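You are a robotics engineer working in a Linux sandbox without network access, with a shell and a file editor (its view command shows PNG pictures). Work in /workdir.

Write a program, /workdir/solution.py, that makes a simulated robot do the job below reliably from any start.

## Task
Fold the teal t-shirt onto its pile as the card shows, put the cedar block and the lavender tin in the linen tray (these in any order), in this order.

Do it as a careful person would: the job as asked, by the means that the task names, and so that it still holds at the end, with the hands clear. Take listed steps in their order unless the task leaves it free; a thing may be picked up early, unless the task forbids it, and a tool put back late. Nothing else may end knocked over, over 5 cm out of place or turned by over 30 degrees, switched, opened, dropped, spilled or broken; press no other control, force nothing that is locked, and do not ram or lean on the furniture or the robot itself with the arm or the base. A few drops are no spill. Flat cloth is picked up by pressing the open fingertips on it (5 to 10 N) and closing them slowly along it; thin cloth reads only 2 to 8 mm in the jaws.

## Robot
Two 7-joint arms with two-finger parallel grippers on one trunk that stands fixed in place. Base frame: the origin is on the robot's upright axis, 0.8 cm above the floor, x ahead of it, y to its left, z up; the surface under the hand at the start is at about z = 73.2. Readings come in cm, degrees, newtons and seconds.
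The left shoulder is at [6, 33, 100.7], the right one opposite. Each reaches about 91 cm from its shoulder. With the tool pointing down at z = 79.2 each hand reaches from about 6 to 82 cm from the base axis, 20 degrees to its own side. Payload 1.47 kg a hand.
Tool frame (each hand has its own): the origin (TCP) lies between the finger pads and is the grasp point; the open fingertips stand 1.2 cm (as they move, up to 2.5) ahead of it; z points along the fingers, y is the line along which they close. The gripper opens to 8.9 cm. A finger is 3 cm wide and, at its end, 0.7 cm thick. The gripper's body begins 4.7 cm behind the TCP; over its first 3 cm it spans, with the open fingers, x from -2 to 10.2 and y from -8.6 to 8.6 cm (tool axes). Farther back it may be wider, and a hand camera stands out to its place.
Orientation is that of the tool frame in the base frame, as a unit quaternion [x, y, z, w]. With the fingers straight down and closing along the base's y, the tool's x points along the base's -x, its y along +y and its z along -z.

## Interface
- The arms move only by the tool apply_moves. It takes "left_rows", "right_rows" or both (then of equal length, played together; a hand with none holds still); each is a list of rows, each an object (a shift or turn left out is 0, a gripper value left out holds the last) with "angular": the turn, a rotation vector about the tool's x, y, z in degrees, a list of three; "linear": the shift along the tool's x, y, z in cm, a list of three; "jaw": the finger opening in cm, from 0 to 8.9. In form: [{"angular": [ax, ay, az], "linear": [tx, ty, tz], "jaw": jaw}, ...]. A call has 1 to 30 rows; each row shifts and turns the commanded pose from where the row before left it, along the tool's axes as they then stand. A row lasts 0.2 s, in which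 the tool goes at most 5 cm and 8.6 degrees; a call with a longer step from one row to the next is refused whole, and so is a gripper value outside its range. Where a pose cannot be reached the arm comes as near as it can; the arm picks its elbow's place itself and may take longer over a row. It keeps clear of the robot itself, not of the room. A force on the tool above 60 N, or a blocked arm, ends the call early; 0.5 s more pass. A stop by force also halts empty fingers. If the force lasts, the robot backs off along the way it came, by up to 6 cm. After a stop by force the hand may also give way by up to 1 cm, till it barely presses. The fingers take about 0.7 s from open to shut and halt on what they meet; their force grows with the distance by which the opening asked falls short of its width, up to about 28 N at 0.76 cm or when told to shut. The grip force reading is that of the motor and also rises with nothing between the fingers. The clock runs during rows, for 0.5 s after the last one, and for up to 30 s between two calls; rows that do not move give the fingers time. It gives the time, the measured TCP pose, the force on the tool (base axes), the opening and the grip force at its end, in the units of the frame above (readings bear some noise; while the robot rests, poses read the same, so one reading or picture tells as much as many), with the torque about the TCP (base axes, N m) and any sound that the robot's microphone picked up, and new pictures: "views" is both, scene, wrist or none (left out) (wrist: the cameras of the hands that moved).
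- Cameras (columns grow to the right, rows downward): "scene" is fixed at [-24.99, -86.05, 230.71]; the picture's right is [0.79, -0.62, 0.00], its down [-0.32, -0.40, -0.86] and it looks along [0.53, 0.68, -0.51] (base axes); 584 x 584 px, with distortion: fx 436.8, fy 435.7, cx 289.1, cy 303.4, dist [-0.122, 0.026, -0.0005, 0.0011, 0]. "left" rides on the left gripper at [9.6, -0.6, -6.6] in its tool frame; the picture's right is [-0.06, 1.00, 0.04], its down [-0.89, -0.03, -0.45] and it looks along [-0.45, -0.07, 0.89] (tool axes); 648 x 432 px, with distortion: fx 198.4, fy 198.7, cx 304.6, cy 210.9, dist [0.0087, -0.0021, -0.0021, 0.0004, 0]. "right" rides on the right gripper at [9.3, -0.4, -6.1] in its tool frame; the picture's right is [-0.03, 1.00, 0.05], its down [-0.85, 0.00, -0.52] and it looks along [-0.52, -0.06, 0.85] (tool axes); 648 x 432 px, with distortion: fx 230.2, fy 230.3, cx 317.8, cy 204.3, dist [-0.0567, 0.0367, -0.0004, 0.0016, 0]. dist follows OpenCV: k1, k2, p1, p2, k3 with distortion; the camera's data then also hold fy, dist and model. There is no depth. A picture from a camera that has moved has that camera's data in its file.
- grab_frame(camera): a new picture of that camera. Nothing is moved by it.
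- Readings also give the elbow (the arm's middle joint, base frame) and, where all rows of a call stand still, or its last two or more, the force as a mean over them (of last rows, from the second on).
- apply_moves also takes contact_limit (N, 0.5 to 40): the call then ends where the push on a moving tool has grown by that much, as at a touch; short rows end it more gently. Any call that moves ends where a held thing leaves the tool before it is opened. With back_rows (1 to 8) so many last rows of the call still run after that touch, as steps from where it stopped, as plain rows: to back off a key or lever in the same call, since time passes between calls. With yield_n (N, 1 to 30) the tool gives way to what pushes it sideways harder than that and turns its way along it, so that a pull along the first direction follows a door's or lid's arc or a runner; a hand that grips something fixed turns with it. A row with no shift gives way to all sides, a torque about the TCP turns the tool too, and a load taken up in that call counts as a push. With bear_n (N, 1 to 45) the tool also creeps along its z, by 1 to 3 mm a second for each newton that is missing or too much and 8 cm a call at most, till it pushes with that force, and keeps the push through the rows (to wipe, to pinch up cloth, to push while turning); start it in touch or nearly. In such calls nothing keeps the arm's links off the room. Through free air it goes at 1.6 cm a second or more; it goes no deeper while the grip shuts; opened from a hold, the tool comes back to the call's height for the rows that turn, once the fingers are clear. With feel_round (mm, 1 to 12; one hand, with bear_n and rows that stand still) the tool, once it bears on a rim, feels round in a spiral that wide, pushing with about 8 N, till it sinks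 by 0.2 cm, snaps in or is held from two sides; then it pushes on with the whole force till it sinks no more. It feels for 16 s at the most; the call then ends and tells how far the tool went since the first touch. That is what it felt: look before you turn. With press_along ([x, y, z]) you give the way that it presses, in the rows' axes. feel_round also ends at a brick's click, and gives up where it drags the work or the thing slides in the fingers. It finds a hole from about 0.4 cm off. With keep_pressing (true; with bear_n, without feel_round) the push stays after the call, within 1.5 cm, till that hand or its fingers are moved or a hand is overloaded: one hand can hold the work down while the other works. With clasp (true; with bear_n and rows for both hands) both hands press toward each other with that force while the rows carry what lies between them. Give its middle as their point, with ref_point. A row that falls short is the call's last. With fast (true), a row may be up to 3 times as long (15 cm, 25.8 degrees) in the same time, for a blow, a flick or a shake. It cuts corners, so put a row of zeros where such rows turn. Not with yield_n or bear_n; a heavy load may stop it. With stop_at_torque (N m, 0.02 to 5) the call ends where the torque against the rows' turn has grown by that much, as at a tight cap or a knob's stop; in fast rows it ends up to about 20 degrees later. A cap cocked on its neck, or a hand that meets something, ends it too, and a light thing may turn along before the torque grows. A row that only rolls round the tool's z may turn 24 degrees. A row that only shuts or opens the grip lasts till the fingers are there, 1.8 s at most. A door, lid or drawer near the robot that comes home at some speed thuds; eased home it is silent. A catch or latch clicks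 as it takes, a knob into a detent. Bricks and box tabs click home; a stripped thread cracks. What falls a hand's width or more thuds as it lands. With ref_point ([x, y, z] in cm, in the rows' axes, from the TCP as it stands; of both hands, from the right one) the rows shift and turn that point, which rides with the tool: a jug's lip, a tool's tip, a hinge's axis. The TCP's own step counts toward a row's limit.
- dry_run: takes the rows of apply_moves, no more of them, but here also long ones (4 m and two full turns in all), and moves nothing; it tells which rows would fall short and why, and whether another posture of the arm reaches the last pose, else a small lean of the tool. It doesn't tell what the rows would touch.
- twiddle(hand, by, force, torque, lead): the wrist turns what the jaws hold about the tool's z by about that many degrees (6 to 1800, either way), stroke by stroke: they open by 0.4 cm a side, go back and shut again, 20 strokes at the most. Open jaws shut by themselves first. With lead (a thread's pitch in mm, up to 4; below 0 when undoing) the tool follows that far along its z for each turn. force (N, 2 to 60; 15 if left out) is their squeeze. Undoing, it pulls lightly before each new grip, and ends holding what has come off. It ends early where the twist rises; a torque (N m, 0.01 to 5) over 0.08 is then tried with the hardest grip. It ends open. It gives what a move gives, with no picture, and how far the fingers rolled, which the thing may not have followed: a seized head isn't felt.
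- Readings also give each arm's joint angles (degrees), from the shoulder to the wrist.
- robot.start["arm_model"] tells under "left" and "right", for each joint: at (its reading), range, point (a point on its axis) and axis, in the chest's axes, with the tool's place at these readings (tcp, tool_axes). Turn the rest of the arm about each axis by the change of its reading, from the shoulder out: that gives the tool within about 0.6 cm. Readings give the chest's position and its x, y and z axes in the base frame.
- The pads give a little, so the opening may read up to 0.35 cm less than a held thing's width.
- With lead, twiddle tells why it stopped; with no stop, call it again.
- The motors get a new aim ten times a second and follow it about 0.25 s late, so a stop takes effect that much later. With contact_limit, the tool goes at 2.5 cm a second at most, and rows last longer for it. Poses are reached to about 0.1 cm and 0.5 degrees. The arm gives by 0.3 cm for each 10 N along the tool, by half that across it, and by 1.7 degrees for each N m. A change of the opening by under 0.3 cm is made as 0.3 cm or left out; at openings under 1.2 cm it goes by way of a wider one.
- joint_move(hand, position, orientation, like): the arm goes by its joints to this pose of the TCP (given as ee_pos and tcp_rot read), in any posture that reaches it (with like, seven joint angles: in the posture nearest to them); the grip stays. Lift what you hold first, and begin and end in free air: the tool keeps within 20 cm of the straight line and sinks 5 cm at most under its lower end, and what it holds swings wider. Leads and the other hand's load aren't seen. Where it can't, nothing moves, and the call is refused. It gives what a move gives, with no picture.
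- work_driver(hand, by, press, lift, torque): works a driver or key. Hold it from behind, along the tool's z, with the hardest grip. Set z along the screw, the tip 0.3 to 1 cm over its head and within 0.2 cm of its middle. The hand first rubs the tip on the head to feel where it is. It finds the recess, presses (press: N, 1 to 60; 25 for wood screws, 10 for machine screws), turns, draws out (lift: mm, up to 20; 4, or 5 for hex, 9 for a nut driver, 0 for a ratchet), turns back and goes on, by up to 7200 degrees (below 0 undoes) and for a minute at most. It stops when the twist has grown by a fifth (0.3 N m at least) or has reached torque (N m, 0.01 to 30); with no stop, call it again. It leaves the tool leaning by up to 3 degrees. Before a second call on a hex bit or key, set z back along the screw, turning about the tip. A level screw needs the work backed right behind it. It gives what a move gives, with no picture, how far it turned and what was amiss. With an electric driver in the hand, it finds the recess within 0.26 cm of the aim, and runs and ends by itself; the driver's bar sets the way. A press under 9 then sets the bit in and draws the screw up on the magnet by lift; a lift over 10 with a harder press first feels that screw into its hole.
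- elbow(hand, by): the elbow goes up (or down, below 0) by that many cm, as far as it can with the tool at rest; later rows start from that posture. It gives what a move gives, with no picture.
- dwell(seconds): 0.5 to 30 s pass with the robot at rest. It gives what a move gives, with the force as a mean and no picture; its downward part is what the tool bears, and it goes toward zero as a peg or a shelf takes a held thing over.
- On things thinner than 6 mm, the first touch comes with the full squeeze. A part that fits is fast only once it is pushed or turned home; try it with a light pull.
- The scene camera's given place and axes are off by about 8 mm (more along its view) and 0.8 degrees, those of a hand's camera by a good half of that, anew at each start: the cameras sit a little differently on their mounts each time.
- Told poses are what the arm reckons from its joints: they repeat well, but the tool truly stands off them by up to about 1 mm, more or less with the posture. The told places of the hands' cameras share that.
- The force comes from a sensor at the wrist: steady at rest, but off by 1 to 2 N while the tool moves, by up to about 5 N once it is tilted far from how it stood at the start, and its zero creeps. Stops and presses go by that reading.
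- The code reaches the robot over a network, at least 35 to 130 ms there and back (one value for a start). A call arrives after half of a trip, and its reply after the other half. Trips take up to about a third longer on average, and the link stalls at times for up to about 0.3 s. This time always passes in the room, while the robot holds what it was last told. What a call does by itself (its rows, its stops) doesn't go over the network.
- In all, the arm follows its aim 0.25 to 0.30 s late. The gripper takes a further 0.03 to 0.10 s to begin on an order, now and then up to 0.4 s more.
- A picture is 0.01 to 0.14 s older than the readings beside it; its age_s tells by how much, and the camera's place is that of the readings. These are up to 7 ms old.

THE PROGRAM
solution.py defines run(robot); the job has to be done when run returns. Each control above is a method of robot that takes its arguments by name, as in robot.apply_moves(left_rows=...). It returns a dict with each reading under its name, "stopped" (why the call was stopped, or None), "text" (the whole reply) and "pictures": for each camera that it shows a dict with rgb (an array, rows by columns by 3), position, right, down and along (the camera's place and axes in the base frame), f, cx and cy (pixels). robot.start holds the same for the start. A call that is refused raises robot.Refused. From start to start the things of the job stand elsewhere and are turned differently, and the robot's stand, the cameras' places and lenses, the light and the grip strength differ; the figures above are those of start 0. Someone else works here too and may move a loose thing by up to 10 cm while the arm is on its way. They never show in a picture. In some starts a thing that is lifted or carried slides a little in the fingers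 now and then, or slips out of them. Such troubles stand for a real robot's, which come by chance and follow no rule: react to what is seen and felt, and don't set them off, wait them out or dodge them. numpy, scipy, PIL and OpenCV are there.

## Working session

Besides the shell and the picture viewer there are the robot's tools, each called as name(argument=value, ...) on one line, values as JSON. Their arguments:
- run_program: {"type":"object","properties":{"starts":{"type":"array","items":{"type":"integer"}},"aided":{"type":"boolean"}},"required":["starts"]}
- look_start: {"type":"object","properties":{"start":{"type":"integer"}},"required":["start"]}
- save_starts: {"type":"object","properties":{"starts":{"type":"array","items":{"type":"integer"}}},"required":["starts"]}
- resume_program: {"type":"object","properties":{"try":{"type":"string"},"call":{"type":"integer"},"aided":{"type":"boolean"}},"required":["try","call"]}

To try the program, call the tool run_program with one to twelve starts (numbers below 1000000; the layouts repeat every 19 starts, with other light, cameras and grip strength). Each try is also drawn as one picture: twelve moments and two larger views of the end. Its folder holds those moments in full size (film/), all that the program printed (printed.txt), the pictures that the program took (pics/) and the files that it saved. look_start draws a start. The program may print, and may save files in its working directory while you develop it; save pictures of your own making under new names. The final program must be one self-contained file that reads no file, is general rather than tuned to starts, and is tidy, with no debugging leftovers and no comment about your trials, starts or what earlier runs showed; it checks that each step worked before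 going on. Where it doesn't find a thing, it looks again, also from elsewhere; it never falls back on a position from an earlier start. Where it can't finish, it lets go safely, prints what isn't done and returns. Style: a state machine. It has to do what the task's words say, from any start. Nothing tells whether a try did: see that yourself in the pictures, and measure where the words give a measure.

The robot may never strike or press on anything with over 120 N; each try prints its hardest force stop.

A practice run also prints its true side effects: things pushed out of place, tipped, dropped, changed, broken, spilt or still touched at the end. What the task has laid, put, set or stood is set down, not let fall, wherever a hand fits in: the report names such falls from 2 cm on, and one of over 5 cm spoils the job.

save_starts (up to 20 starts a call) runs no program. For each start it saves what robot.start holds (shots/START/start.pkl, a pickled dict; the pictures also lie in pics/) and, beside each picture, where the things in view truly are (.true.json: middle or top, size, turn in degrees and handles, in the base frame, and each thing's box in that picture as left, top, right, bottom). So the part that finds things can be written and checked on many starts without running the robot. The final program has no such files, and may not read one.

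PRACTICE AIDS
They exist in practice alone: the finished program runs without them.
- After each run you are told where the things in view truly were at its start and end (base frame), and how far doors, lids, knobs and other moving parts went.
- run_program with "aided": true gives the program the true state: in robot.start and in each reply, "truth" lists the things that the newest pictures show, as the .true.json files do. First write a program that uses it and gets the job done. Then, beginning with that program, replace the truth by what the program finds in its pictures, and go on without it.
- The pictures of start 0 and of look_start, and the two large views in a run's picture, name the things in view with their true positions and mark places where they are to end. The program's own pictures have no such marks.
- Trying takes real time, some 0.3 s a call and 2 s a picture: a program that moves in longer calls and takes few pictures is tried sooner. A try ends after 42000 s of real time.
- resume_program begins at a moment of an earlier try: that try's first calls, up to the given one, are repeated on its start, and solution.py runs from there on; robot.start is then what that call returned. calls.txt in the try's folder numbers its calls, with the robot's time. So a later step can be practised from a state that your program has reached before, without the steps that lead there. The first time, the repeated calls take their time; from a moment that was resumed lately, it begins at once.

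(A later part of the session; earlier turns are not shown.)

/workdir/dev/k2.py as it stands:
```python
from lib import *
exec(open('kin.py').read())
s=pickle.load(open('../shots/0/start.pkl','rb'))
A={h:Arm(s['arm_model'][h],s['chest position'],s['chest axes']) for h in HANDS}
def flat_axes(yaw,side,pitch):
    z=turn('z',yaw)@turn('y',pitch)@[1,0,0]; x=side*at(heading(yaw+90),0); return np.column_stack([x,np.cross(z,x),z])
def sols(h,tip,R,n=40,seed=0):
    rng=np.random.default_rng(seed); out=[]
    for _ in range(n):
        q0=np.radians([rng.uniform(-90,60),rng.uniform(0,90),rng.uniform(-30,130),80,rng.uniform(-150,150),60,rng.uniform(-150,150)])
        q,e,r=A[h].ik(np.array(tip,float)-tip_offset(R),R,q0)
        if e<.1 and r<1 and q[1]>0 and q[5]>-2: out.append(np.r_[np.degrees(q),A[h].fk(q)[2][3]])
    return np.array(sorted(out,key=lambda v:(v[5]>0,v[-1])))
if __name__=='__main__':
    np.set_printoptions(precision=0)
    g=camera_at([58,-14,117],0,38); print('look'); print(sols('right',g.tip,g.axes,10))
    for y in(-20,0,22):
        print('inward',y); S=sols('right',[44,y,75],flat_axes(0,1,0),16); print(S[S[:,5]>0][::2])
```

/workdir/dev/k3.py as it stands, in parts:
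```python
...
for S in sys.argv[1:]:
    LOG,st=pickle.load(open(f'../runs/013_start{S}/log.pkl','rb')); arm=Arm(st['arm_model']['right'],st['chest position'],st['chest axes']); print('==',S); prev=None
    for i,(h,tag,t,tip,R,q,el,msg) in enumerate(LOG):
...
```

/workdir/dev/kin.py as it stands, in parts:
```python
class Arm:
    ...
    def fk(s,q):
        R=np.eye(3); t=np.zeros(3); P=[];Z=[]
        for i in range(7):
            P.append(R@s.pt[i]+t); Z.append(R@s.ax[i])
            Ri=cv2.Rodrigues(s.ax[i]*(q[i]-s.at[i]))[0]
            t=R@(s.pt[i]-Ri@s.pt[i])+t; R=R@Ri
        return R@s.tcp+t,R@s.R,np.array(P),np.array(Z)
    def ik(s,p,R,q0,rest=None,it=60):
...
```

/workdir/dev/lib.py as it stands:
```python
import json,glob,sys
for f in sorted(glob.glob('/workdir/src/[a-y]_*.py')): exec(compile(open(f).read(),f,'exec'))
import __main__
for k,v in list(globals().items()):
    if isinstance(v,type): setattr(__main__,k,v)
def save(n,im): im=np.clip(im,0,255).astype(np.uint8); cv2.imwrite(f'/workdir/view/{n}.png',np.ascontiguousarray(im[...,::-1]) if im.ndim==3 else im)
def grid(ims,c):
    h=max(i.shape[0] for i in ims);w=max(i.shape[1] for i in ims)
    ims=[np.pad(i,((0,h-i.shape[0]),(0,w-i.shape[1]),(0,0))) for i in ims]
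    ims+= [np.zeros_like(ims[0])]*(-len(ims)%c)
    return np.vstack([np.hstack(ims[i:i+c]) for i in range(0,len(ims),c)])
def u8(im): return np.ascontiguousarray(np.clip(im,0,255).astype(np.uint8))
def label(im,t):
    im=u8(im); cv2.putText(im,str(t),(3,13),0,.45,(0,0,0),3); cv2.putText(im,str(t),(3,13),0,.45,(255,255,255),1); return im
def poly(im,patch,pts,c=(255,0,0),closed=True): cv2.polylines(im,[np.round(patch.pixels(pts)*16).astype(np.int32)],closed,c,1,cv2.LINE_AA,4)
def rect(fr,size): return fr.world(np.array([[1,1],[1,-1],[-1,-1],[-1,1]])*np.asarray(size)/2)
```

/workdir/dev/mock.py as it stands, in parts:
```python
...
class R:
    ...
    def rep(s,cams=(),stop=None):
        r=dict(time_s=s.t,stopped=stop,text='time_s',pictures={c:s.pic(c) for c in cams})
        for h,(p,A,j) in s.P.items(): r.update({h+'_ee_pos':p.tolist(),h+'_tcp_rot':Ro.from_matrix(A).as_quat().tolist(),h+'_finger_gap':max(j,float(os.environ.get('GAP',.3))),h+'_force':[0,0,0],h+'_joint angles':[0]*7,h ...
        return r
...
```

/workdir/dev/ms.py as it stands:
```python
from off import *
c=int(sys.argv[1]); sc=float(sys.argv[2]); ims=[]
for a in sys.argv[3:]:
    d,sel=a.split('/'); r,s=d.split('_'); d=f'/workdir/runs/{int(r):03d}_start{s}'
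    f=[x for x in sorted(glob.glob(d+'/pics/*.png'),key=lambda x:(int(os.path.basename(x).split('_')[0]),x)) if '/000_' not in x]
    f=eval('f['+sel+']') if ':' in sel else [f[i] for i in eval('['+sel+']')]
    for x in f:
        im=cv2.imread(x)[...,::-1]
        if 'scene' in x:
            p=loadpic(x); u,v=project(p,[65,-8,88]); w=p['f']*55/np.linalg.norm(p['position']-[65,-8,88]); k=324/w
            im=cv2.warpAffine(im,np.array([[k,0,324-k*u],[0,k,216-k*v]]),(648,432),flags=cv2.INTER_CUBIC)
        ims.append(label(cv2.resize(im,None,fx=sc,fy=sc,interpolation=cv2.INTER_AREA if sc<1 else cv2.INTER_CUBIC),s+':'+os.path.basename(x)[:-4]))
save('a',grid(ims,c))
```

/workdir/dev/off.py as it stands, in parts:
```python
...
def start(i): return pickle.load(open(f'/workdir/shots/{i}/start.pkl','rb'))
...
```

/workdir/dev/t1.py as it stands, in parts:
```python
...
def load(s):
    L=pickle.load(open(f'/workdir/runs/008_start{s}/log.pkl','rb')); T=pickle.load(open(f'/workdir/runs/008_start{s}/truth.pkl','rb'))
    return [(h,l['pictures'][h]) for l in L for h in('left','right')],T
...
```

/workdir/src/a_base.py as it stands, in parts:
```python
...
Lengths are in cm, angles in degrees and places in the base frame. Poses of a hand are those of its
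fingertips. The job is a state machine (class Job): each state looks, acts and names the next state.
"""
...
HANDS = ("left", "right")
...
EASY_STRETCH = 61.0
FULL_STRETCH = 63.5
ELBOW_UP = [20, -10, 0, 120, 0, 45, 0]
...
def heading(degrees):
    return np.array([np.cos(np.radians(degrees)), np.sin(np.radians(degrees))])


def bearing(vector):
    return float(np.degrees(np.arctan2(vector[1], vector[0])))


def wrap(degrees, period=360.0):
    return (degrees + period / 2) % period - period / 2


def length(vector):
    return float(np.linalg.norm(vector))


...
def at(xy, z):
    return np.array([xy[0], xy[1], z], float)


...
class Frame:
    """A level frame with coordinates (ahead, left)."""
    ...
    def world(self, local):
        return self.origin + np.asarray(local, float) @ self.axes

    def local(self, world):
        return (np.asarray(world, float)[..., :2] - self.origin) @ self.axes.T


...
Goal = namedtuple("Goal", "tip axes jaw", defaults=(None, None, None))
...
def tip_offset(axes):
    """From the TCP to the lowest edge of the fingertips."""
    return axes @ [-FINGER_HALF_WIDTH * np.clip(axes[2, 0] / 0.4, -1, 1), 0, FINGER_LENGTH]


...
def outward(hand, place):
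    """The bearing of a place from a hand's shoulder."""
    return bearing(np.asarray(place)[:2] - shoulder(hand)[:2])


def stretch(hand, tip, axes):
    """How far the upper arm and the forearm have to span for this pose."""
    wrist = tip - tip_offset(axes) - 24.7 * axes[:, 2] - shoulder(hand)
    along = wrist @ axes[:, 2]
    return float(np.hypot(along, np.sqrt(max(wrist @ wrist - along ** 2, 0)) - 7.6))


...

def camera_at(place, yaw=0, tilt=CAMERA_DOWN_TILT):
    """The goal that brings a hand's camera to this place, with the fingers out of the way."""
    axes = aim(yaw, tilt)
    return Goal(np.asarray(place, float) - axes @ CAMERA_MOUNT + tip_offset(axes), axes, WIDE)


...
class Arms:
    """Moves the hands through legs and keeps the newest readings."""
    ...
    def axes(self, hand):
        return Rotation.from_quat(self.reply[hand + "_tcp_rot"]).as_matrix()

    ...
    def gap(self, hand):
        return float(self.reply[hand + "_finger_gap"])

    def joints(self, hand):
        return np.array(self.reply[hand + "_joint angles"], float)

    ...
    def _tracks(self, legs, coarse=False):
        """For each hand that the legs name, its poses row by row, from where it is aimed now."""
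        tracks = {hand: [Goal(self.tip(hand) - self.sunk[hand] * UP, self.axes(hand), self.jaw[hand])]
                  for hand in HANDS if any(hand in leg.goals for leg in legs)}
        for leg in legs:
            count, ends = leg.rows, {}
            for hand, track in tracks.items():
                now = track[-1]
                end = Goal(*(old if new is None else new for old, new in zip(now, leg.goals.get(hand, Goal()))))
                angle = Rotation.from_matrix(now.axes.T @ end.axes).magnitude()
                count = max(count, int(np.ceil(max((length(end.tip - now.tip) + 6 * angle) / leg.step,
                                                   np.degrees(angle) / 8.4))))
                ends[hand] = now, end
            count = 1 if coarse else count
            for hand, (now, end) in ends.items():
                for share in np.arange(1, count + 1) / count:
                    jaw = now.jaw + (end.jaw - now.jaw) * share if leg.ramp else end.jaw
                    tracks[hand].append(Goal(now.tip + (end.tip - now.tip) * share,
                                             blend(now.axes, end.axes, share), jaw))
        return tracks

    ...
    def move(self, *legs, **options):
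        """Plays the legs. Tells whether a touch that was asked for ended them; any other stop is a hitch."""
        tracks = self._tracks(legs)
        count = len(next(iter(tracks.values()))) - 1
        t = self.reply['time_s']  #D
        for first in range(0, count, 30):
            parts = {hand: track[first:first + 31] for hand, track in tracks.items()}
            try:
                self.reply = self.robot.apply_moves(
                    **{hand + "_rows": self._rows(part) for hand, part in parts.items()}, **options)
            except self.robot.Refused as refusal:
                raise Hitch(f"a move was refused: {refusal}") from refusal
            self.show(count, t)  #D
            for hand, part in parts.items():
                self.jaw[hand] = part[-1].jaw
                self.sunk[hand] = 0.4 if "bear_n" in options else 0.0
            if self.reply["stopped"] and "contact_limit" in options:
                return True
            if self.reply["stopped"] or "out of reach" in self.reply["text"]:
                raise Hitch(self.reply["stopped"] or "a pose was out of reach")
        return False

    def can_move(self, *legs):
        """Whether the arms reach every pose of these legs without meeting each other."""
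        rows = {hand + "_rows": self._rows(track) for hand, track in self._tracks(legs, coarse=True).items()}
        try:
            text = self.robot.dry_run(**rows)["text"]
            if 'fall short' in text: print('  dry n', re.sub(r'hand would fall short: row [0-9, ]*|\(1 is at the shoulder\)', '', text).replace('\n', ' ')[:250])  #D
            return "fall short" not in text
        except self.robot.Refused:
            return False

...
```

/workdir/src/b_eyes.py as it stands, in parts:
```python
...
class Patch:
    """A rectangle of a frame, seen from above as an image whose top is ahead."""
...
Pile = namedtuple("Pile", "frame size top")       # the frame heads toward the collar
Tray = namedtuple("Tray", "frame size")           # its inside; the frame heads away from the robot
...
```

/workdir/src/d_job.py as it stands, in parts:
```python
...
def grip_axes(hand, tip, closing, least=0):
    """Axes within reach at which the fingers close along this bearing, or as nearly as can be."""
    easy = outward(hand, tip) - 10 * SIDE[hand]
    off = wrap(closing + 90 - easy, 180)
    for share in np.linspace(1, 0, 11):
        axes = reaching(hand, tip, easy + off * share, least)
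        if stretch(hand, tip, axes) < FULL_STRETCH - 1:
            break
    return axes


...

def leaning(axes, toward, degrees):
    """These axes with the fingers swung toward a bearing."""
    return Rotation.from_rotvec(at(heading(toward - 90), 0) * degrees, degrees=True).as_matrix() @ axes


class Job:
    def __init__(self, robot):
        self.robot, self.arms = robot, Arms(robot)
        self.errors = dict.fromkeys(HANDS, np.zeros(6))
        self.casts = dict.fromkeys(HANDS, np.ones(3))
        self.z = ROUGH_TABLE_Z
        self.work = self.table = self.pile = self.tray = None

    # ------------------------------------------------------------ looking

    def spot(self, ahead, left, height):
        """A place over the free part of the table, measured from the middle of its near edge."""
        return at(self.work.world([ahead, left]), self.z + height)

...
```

View /workdir/view/a.png

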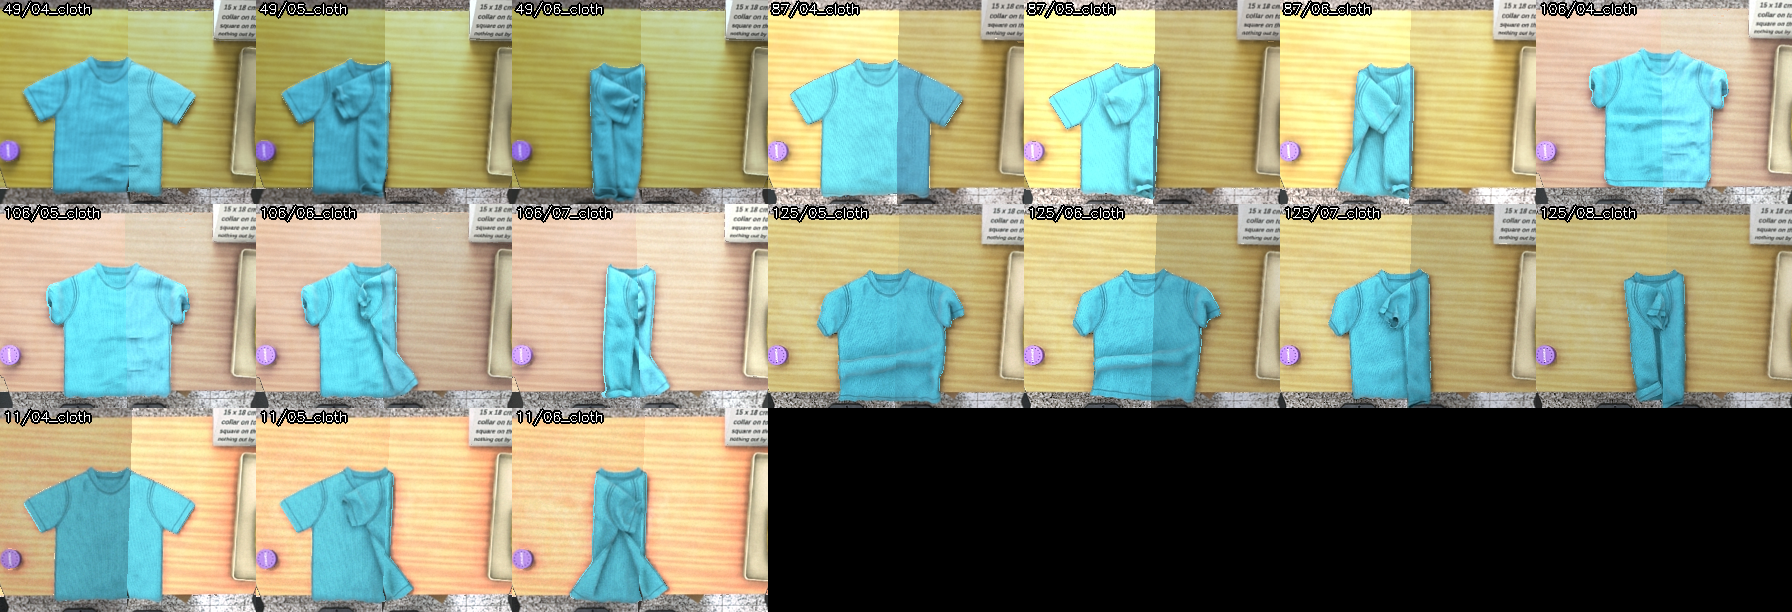

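```bash
cd /workdir/dev; ls ../runs/014_start49/pics/*.png | xargs -n1 basename | tr '\n' ' '; grep -A12 'side -1' ../runs/014_start11/printed.txt | cut -c1-120 | head -9; python3 ms.py 4 0.7 '14_11/13,14' '14_49/13,14,15,18,19,23,24,25,27' '14_68/13,14' '14_87/13,14,18'
```

```text
000_left.png 000_right.png 000_scene.png 004_left.png 004_right.png 005_left.png 005_right.png 007_left.png 007_right.png 008_left.png 008_right.png 018_right.png 022_left.png 023_right.png 030_left.png 031_right.png 039_left.png 044_left.png 044_right.png 051_left.png 052_right.png 058_left.png 063_left.png 063_right.png 069_left.png 070_right.png 075_left.png 077_left.png 077_scene.png 078_right.png 079_left.png 079_scene.png side -1 near left lean 0 6
  fold_sides n6 dt1.8 t61 r107 | l [ 47.4 -19.8  73.7] F1 7.0 q[  71   50   -4   97  -95   52 -125] | r [ 46.9 -46.6  97
  fold_sides n5 dt1.7 t62 r117 | l [ 47.5 -19.7  74.7] F0 0.0 q[  70   48   -5   98  -95   51 -126] | r [ 46.9 -46.6  97
  pinch n11 dt2.8 t65 r135 | l [ 47.5 -19.7  74.7] F0 0.0 q[  70   48   -5   97  -95   51 -126] | r [ 69.2 -30.1  74.8] 
  pinch n7 dt2.0 t67 r156 | l [ 47.5 -19.7  74.7] F1 0.0 q[  70   48   -5   98  -95   51 -126] | r [ 69.2 -28.4  74.4] F
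  fold_sides n24 dt5.4 t73 r213 | l [48.2 -9.1 75.5] F0 0.0 q[  62   36   -1  119 -109   53   64] | r [72.  -6.7 75.4] F
  fold_sides n19 dt5.2 t78 r233 | l [48.3 -9.1 92.5] F0 2.04 q[ 59  12   0 124 -96  49  41] | r [ 46.8 -46.6  97.2] F1 8
  look_at_cloth n0 dt80.0 t80 r235 | l [46.7 33.5 97.2] F1 2.04 q[ 21 -35 -21 151 -22  33  15] | r [ 46.8 -46.6  97.2] F
  look n9 dt3.2 t83 r237 | l [ 57.3   0.2 103.3] F0 8.88 q[ 27   3  10 110 -34  38  55] | r [ 55.2 -27.7 103.4] F1 8.83 
```

View /workdir/view/a.png

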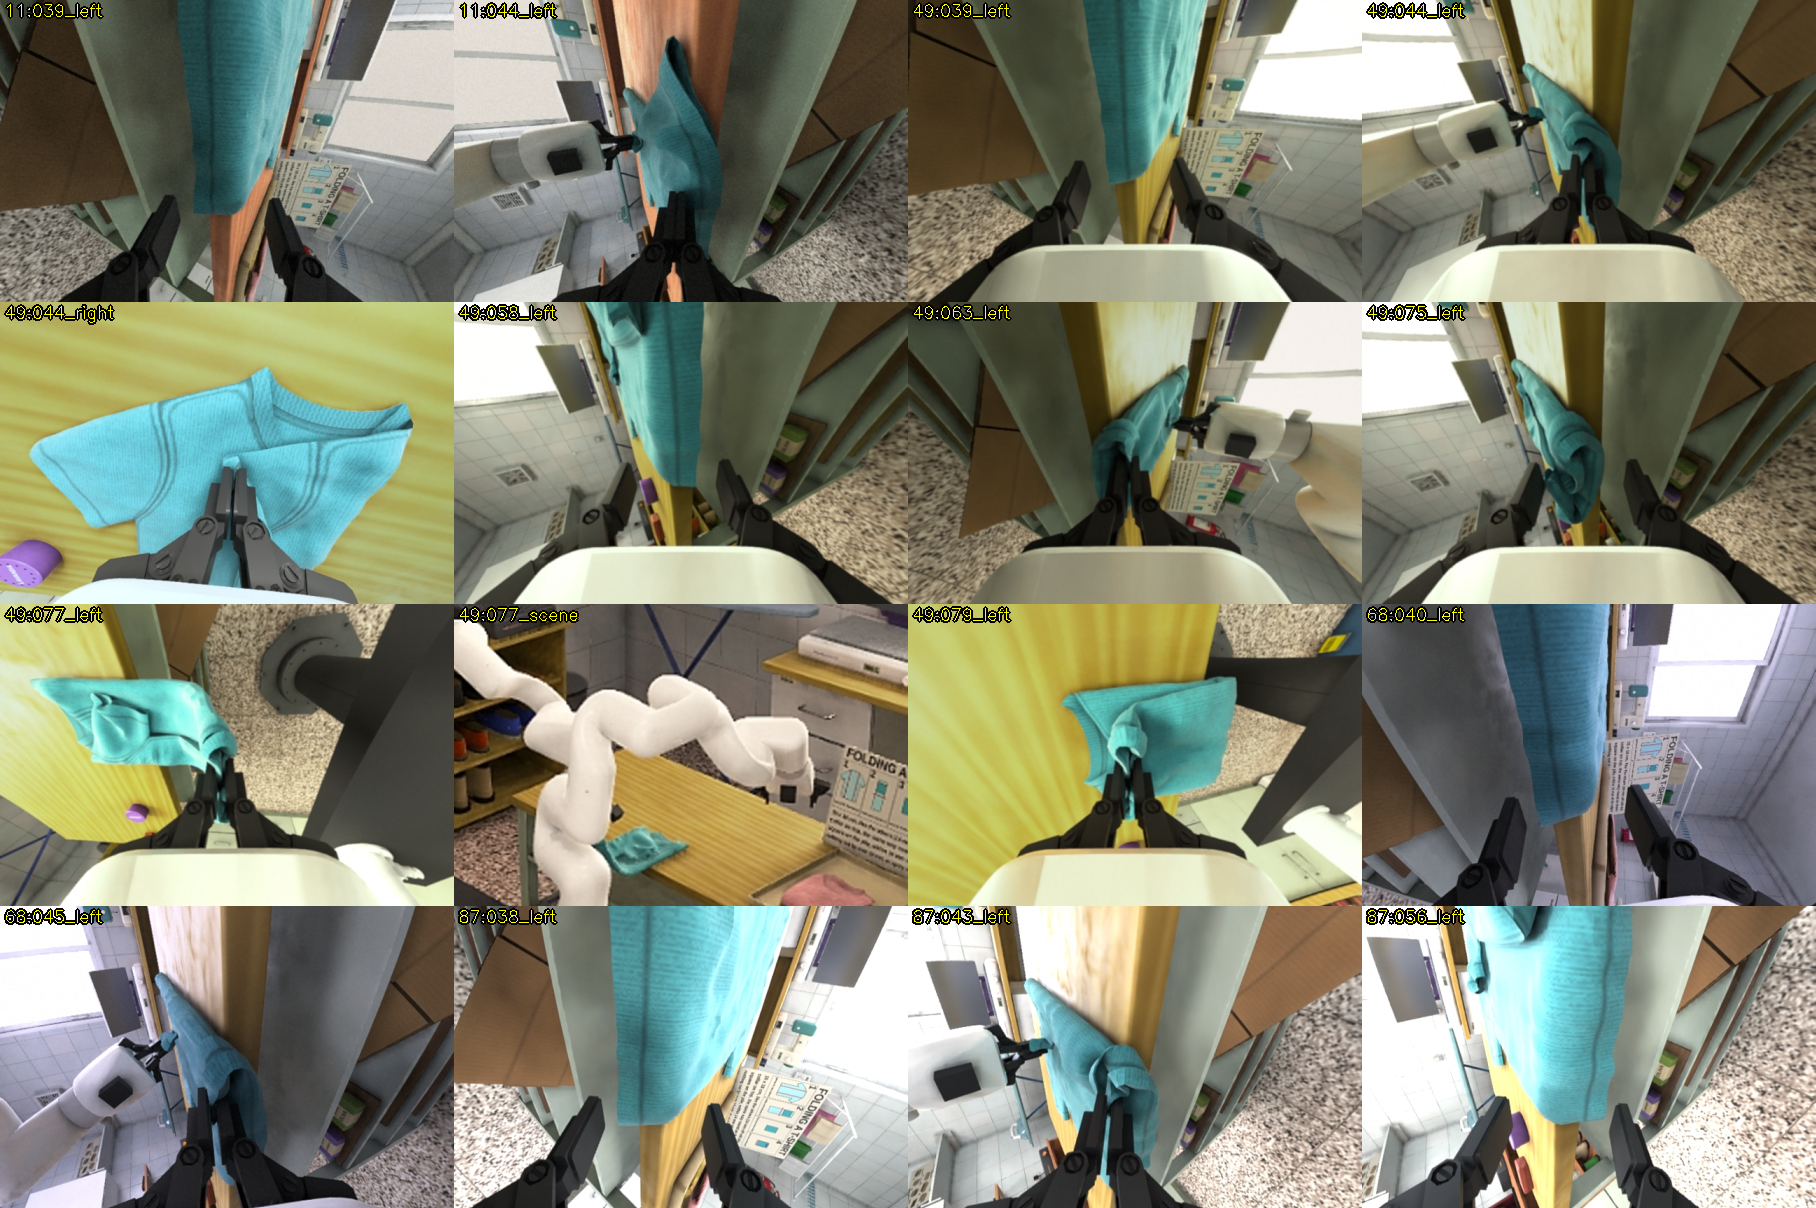

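```bash
cd /workdir/dev; cat >> kin.py <<'E'
    def body(s,q):
        x,M,P,Z=s.fk(q); t=np.linspace(0,1,7)[:,None]; z=M[:,2]
        up=P[2]; fo=P[4]-Z[4]*np.sign(Z[4]@(P[4]-P[3]))*28
        segs=[(P[0],up,6),(up,P[3],6),(P[3],fo,5.5),(fo,P[4],5),(P[4],x-24.7*z,5),(x-24.7*z,x-9*z,4.5),(x-8*z,x-6*z+9*M[:,0],2.5),(x-5*z,x+1*z,2)]
        return np.vstack([a+(b-a)*t for a,b,r in segs]),np.repeat([r for a,b,r in segs],7)
def clearance(A,Q):
    (a,ra),(b,rb)=(A[h].body(Q[h]) for h in('left','right')); d=np.linalg.norm(a[:,None]-b,axis=-1)-ra[:,None]-rb; i,j=np.unravel_index(d.argmin(),d.shape); return d.min(),i//7,j//7
def trunk(arm,q):
    a,r=arm.body(q); return (np.hypot(np.hypot(a[14:,0],a[14:,1]),np.maximum(a[14:,2]-108,0))-r[14:]).min()
E
cat > k4.py <<'E'
from k2 import *
import re
for f in sorted(glob.glob(f'../runs/0{sys.argv[1]}_start*/printed.txt')):
    L=open(f).read().split('\n'); ok=[]
    for l,n in zip(L,L[1:]):
        qs=re.findall(r'q\[([^\]]*)\]',l)
        if len(qs)!=2: continue
        Q={h:np.radians(np.array(q.split(),float)) for h,q in zip(HANDS,qs)}; st=[]
        for h in HANDS: x,M,P,Z=A[h].fk(Q[h]); st+=[stretch(h,x+tip_offset(M),M),length(P[4]-P[0]),np.degrees(Q[h][3])]
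        c=clearance(A,Q); v=[c[0],min(trunk(A[h],Q[h]) for h in HANDS)]
        if '!' in n and 'reach' in n: print(f.split('/')[2],n.split('(row')[-1][:40],np.array(st),np.array(v),c[1:])
        else: ok.append(v+[-max(st[0],st[3])])
    print(np.min(ok,0),end='')
E
python3 k4.py 14; python3 -c "
from k2 import *
for q in ([48,45,23,135,-116,101,80],[68,53,11,106,-107,90,68],[52,55,27,112,-117,103,-98],[-68,-115,70,168,-59,-80,43],[-53,-72,135,145,67,-39,113],[30,47,41,138,-124,113,31]): print(trunk(A['right'],np.radians(q)))"
```

```text
014_start106  8: the arm is stretched; short by 1.6 c [ 64.9  64.9  24.   43.5  44.8 116. ] [20.2 27.2] (np.int64(6), np.int64(7))
[  6.7  10.9 -61.8]014_start11  12: the arm is stretched; short by 0.3  [ 64.9  64.9  24.   42.4  43.6 119. ] [19.  28.4] (np.int64(6), np.int64(7))
[  8.8  12.9 -61.7]014_start125  9: the arm is stretched; short by 1.6 c [ 64.9  64.9  24.   43.9  45.2 115. ] [20.9 27.5] (np.int64(6), np.int64(7))
[  7.5  11.4 -61.7]014_start144  17: the arm would meet the other arm; s [ 35.7  44.  118.   60.7  61.9  58. ] [ 1.  32.5] (np.int64(6), np.int64(4))
[  4.7  18.1 -60.6]014_start30  1: the arm is stretched; short by 0.5 c [ 40.1  41.4 124.   64.8  64.9  20. ] [ 4.9 20.5] (np.int64(4), np.int64(1))
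[  4.9  13.4 -64.8]014_start49  15: the arm is stretched; short by 0.7  [ 64.9  64.9  22.   42.9  44.  118. ] [20.8 28.9] (np.int64(6), np.int64(7))
[  7.7  13.1 -62.1]014_start68  2: the arm is stretched; short by 0.5 c [ 41.2  44.4 117.   64.9  64.9  24. ] [ 5.5 13.9] (np.int64(3), np.int64(1))
[  6.1   9.7 -64.8]014_start87  10: the arm is stretched; short by 1.2  [ 64.9  64.9  24.   42.   43.1 120. ] [19.4 29.4] (np.int64(6), np.int64(7))
[  8.3  16.9 -61.9]10.739090774535114
11.52949139424761
13.795365219607021
0.32398608732459255
-1.5344326314642838
10.699627829132485
```

```bash
cd /workdir; python3 - <<'E'
p='src/a_base.py'; s=open(p).read()
s=s.replace('''def camera_at(''','''def leaning(axes, toward, degrees):
    """These axes with the fingers swung toward a bearing."""
    return Rotation.from_rotvec(at(heading(toward - 90), 0) * degrees, degrees=True).as_matrix() @ axes


def within_reach(hand, goal):
    """The goal with the fingers swung outward, and then drawn in, as far as the arm's length demands."""
    tip, axes = goal.tip, goal.axes
    while stretch(hand, tip, axes) > FULL_STRETCH:
        swung = leaning(axes, outward(hand, tip), 2)
        if swung[2, 2] < -0.4 and stretch(hand, tip, swung) < stretch(hand, tip, axes) - 0.1:
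            axes = swung
        else:
            tip = tip - at(0.3 * heading(outward(hand, tip)), 0)
    return Goal(tip, axes, goal.jaw)


def camera_at(''')
s=s.replace("FULL_STRETCH = 63.5","FULL_STRETCH = 64.0")
s=s.replace('''                angle = Rotation.from_matrix(now.axes.T @ end.axes).magnitude()''','''                end = within_reach(hand, end)
                angle = Rotation.from_matrix(now.axes.T @ end.axes).magnitude()''')
open(p,'w').write(s)
p='src/d_job.py'; s=open(p).read()
i=s.index('def leaning'); j=s.index('class Job'); s=s[:i]+s[j:]
s=s.replace("FULL_STRETCH - 1:","FULL_STRETCH - 1.5:")
open(p,'w').write(s)
E
cat > dev/sim.py <<'E'
"""kinematic robot with min-norm IK, limits and a capsule model; synthetic cloth"""
from lib import *
exec(open('/workdir/dev/kin.py').read())
_s=pickle.load(open('/workdir/shots/0/start.pkl','rb'))
A={h:Arm(_s['arm_model'][h],_s['chest position'],_s['chest axes']) for h in HANDS}
Arms.show=lambda *a:None
def keep(*a): pass
class R:
    class Refused(Exception): pass
    def __init__(s):
        s.Q={h:np.radians([15,-29,-2,140,-11,41,20.]) for h in HANDS}; s.P={h:[*A[h].fk(s.Q[h])[:2],8.9] for h in HANDS}; s.t=0; s.start=s.rep(); s.clear=99; s.wind=0; s.body=99
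    def rep(s,stop=None,text=''):
        r=dict(time_s=s.t,stopped=stop,text='time_s\n'+text,pictures={})
        for h,(p,M,j) in s.P.items(): r.update({h+'_ee_pos':p.tolist(),h+'_tcp_rot':Rotation.from_matrix(M).as_quat().tolist(),h+'_finger_gap':max(j,.3),h+'_force':[0,0,0],h+'_joint angles':np.degrees(s.Q[h]),h+'_grasp_force':5})
        return r
    def play(s,rows,real):
        for i in range(len(next(iter(rows.values())))):
            n=int(max(max(length(r[i].get('linear',[0]))/5.01,length(r[i].get('angular',[0]))/12) for r in rows.values()))+1; P0=dict(s.P)
            for f in np.arange(1,n+1)/n:
                for h,rr in rows.items():
                    r=rr[i]; p,M,j=P0[h]; p=p+M@(f*np.array(r.get('linear',[0,0,0]))); M=M@Rotation.from_rotvec(f*np.array(r.get('angular',[0,0,0])),degrees=True).as_matrix()
                    q,e,a=A[h].ik(p,M,s.Q[h],it=15); s.Q[h]=q; s.P[h]=[p,M,r.get('jaw',j)]
                    if e>.4 or a>3: s.P[h][:2]=A[h].fk(q)[:2]; return f'{h} row {i+1} short {e:.1f} {a:.0f} q{np.degrees(q).astype(int)}'
                c=clearance(A,s.Q)
                if real: s.clear=min(s.clear,c[0]); s.wind=max(s.wind,*[np.degrees(np.abs(q[[0,2,4,6]]).max()) for q in s.Q.values()]); s.body=min(s.body,*[trunk(A[h],s.Q[h]) for h in rows])
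                if c[0]<float(os.environ.get('CL',1.5)): return f'row {i+1} the arm would meet the other arm {c[1:]}'
    def apply_moves(s,left_rows=None,right_rows=None,contact_limit=None,**k):
        rows={h:r for h,r in zip(HANDS,(left_rows,right_rows)) if r}; s.t+=.2*len(left_rows or right_rows)+.7
        for rr in rows.values():
            for r in rr: assert len(rr)<=30 and length(r['linear'])<=5 and length(r['angular'])<=8.6,r
        m=s.play(rows,True)
        if m: print('   !',m,end=' ')
        return s.rep(None,'out of reach '+m if m else '')
    def dry_run(s,left_rows=None,right_rows=None):
        P,Q=dict(s.P),dict(s.Q); m=s.play({h:r for h,r in zip(HANDS,(left_rows,right_rows)) if r},False); s.P,s.Q=P,Q
        assert len(left_rows or right_rows)<=30
        return dict(text='fall short' if m else '')
    def joint_move(s,hand,position,orientation,like=None):
        M=Rotation.from_quat(orientation).as_matrix(); q,e,a=A[hand].ik(np.array(position),M,np.radians(like))
        if e>.3: raise s.Refused('no')
        s.Q[hand]=q; s.P[hand]=[np.array(position),M,s.P[hand][2]]; s.t+=2.5; return s.rep()
    def dwell(s,seconds): return s.rep()
class Paint:
    def __init__(s,f): s.f=f
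    def top(s,patch,z): return np.where(s.f(patch.places)[...,None],np.float32([60,170,180]),np.float32([200,160,90]))
def box(fr,a,l): return lambda p:(fr.local(p)[...,0]>a[0])&(fr.local(p)[...,0]<a[1])&(np.abs(fr.local(p)[...,1])<l)
def make(cls,x,y,yaw):
    j=cls(R()); j.z=74.; j.work=Frame((x,y),yaw); j.table=Patch(j.work,(-5,48),(-52,60),3)
    j.tray=Tray(Frame(j.work.world([17,-36]),yaw),np.array([29,23.])); j.pile=Pile(Frame(j.work.world([12,-36]),yaw),np.array([17.1,15.8]),78.4)
    j.view=lambda h:Paint(j.shape); return j
CASES=[(45,-10,-6),(50,-10,6),(45,0,7),(50,0,-7),(45,12,-5),(50,12,5)]
E
```

```text
(no output)
```

```bash
cd /workdir/dev; python3 - <<'E'
from lib import *
np.set_printoptions(precision=0)
for S in range(19):
    T={}
    for f in glob.glob(f'../shots/{S}/pics/*.true.json')+glob.glob(f'../shots/{S}/*.true.json'):
        d=json.load(open(f)); d=d if isinstance(d,list) else d.get('things',d)
        for t in d: T.setdefault(t['name'],{}).update(t)
    if S==0: print({k:{a:b for a,b in v.items() if a not in('box','name')} for k,v in T.items() if k in('folding card','linen tray','folded baby t-shirt')})
    try:
        tr=T['linen tray']; fr=Frame(tr['centre'],wrap(tr['yaw'],90)); fr=Frame(fr.world([-max(tr['size'][:2])/2,min(tr['size'][:2])/2]),fr.yaw)
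        c=T.get('folding card'); p=T['folded baby t-shirt']
        print(S,'corner',fr.origin,round(fr.yaw),'tin',fr.local(T['lavender tin']['centre']),'blk',fr.local(T['cedar block']['centre']),'pile',fr.local(p['centre']),round(wrap(p['yaw']-fr.yaw,90)),'card',*((fr.local(c['centre']),c['size'],round(wrap(c['yaw']-fr.yaw,90))) if c else ()),'heap',fr.local(T['teal baby t-shirt']['centre']))
    except KeyError as e: print(S,e)
E
```

```text
{'linen tray': {'top': [68.2, -31.5, 73.6], 'size': [23.3, 30.9, 2.4], 'yaw': -89.0, 'centre': [68.2, -31.5, 74.3], 'tilt': 0, 'foot_top_z': [73.1, 75.5]}, 'folded baby t-shirt': {'centre': [64.0, -31.5, 74.6], 'size': [16.3, 17.8, 2.0], 'yaw': -91.0, 'tilt': 0, 'foot_top_z': [73.6, 75.6]}, 'folding card': {'centre': [92.1, -31.7, 84.8], 'size': [32.0, 10.2, 23.3], 'yaw': -88.0, 'tilt': 0, 'foot_top_z': [73.1, 96.5]}}
0 corner [ 53. -20.] 1 tin [ 9. 53.] blk [ 4. 68.] pile [ 11. -12.] -2 card [ 39. -12.] [32.0, 10.2, 23.3] 1 heap [25. 53.]
1 'centre'
2 corner [ 52. -29.] -7 tin [ 2. 54.] blk [ 3. 68.] pile [ 12. -11.] -1 card heap [22. 54.]
3 'centre'
4 'centre'
5 corner [ 56. -14.] 3 tin [ 3. 49.] blk [ 2. 61.] pile [ 12. -13.] -1 card heap [24. 49.]
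6 corner [ 57. -13.] 5 tin [ 6. 57.] blk [ 3. 67.] pile [ 12. -12.] -1 card heap [24. 54.]
7 'centre'
8 'centre'
9 'centre'
10 corner [ 50. -22.] -7 tin [ 7. 50.] blk [ 6. 62.] pile [ 11. -11.] -2 card heap [27. 46.]
11 'centre'
12 'centre'
13 corner [ 50. -24.] -4 tin [ 2. 51.] blk [ 5. 65.] pile [ 12. -13.] -1 card heap [30. 46.]
14 corner [ 52. -33.] -1 tin [ 5. 51.] blk [ 6. 63.] pile [ 11. -12.] -2 card heap [23. 50.]
15 corner [ 58. -16.] 0 tin [ 3. 52.] blk [-0. 61.] pile [ 10. -11.] -1 card heap [19. 54.]
16 'centre'
17 corner [ 53. -29.] 1 tin [ 2. 57.] blk [ 4. 68.] pile [ 11. -12.] -1 card heap [24. 55.]
18 'centre'
```

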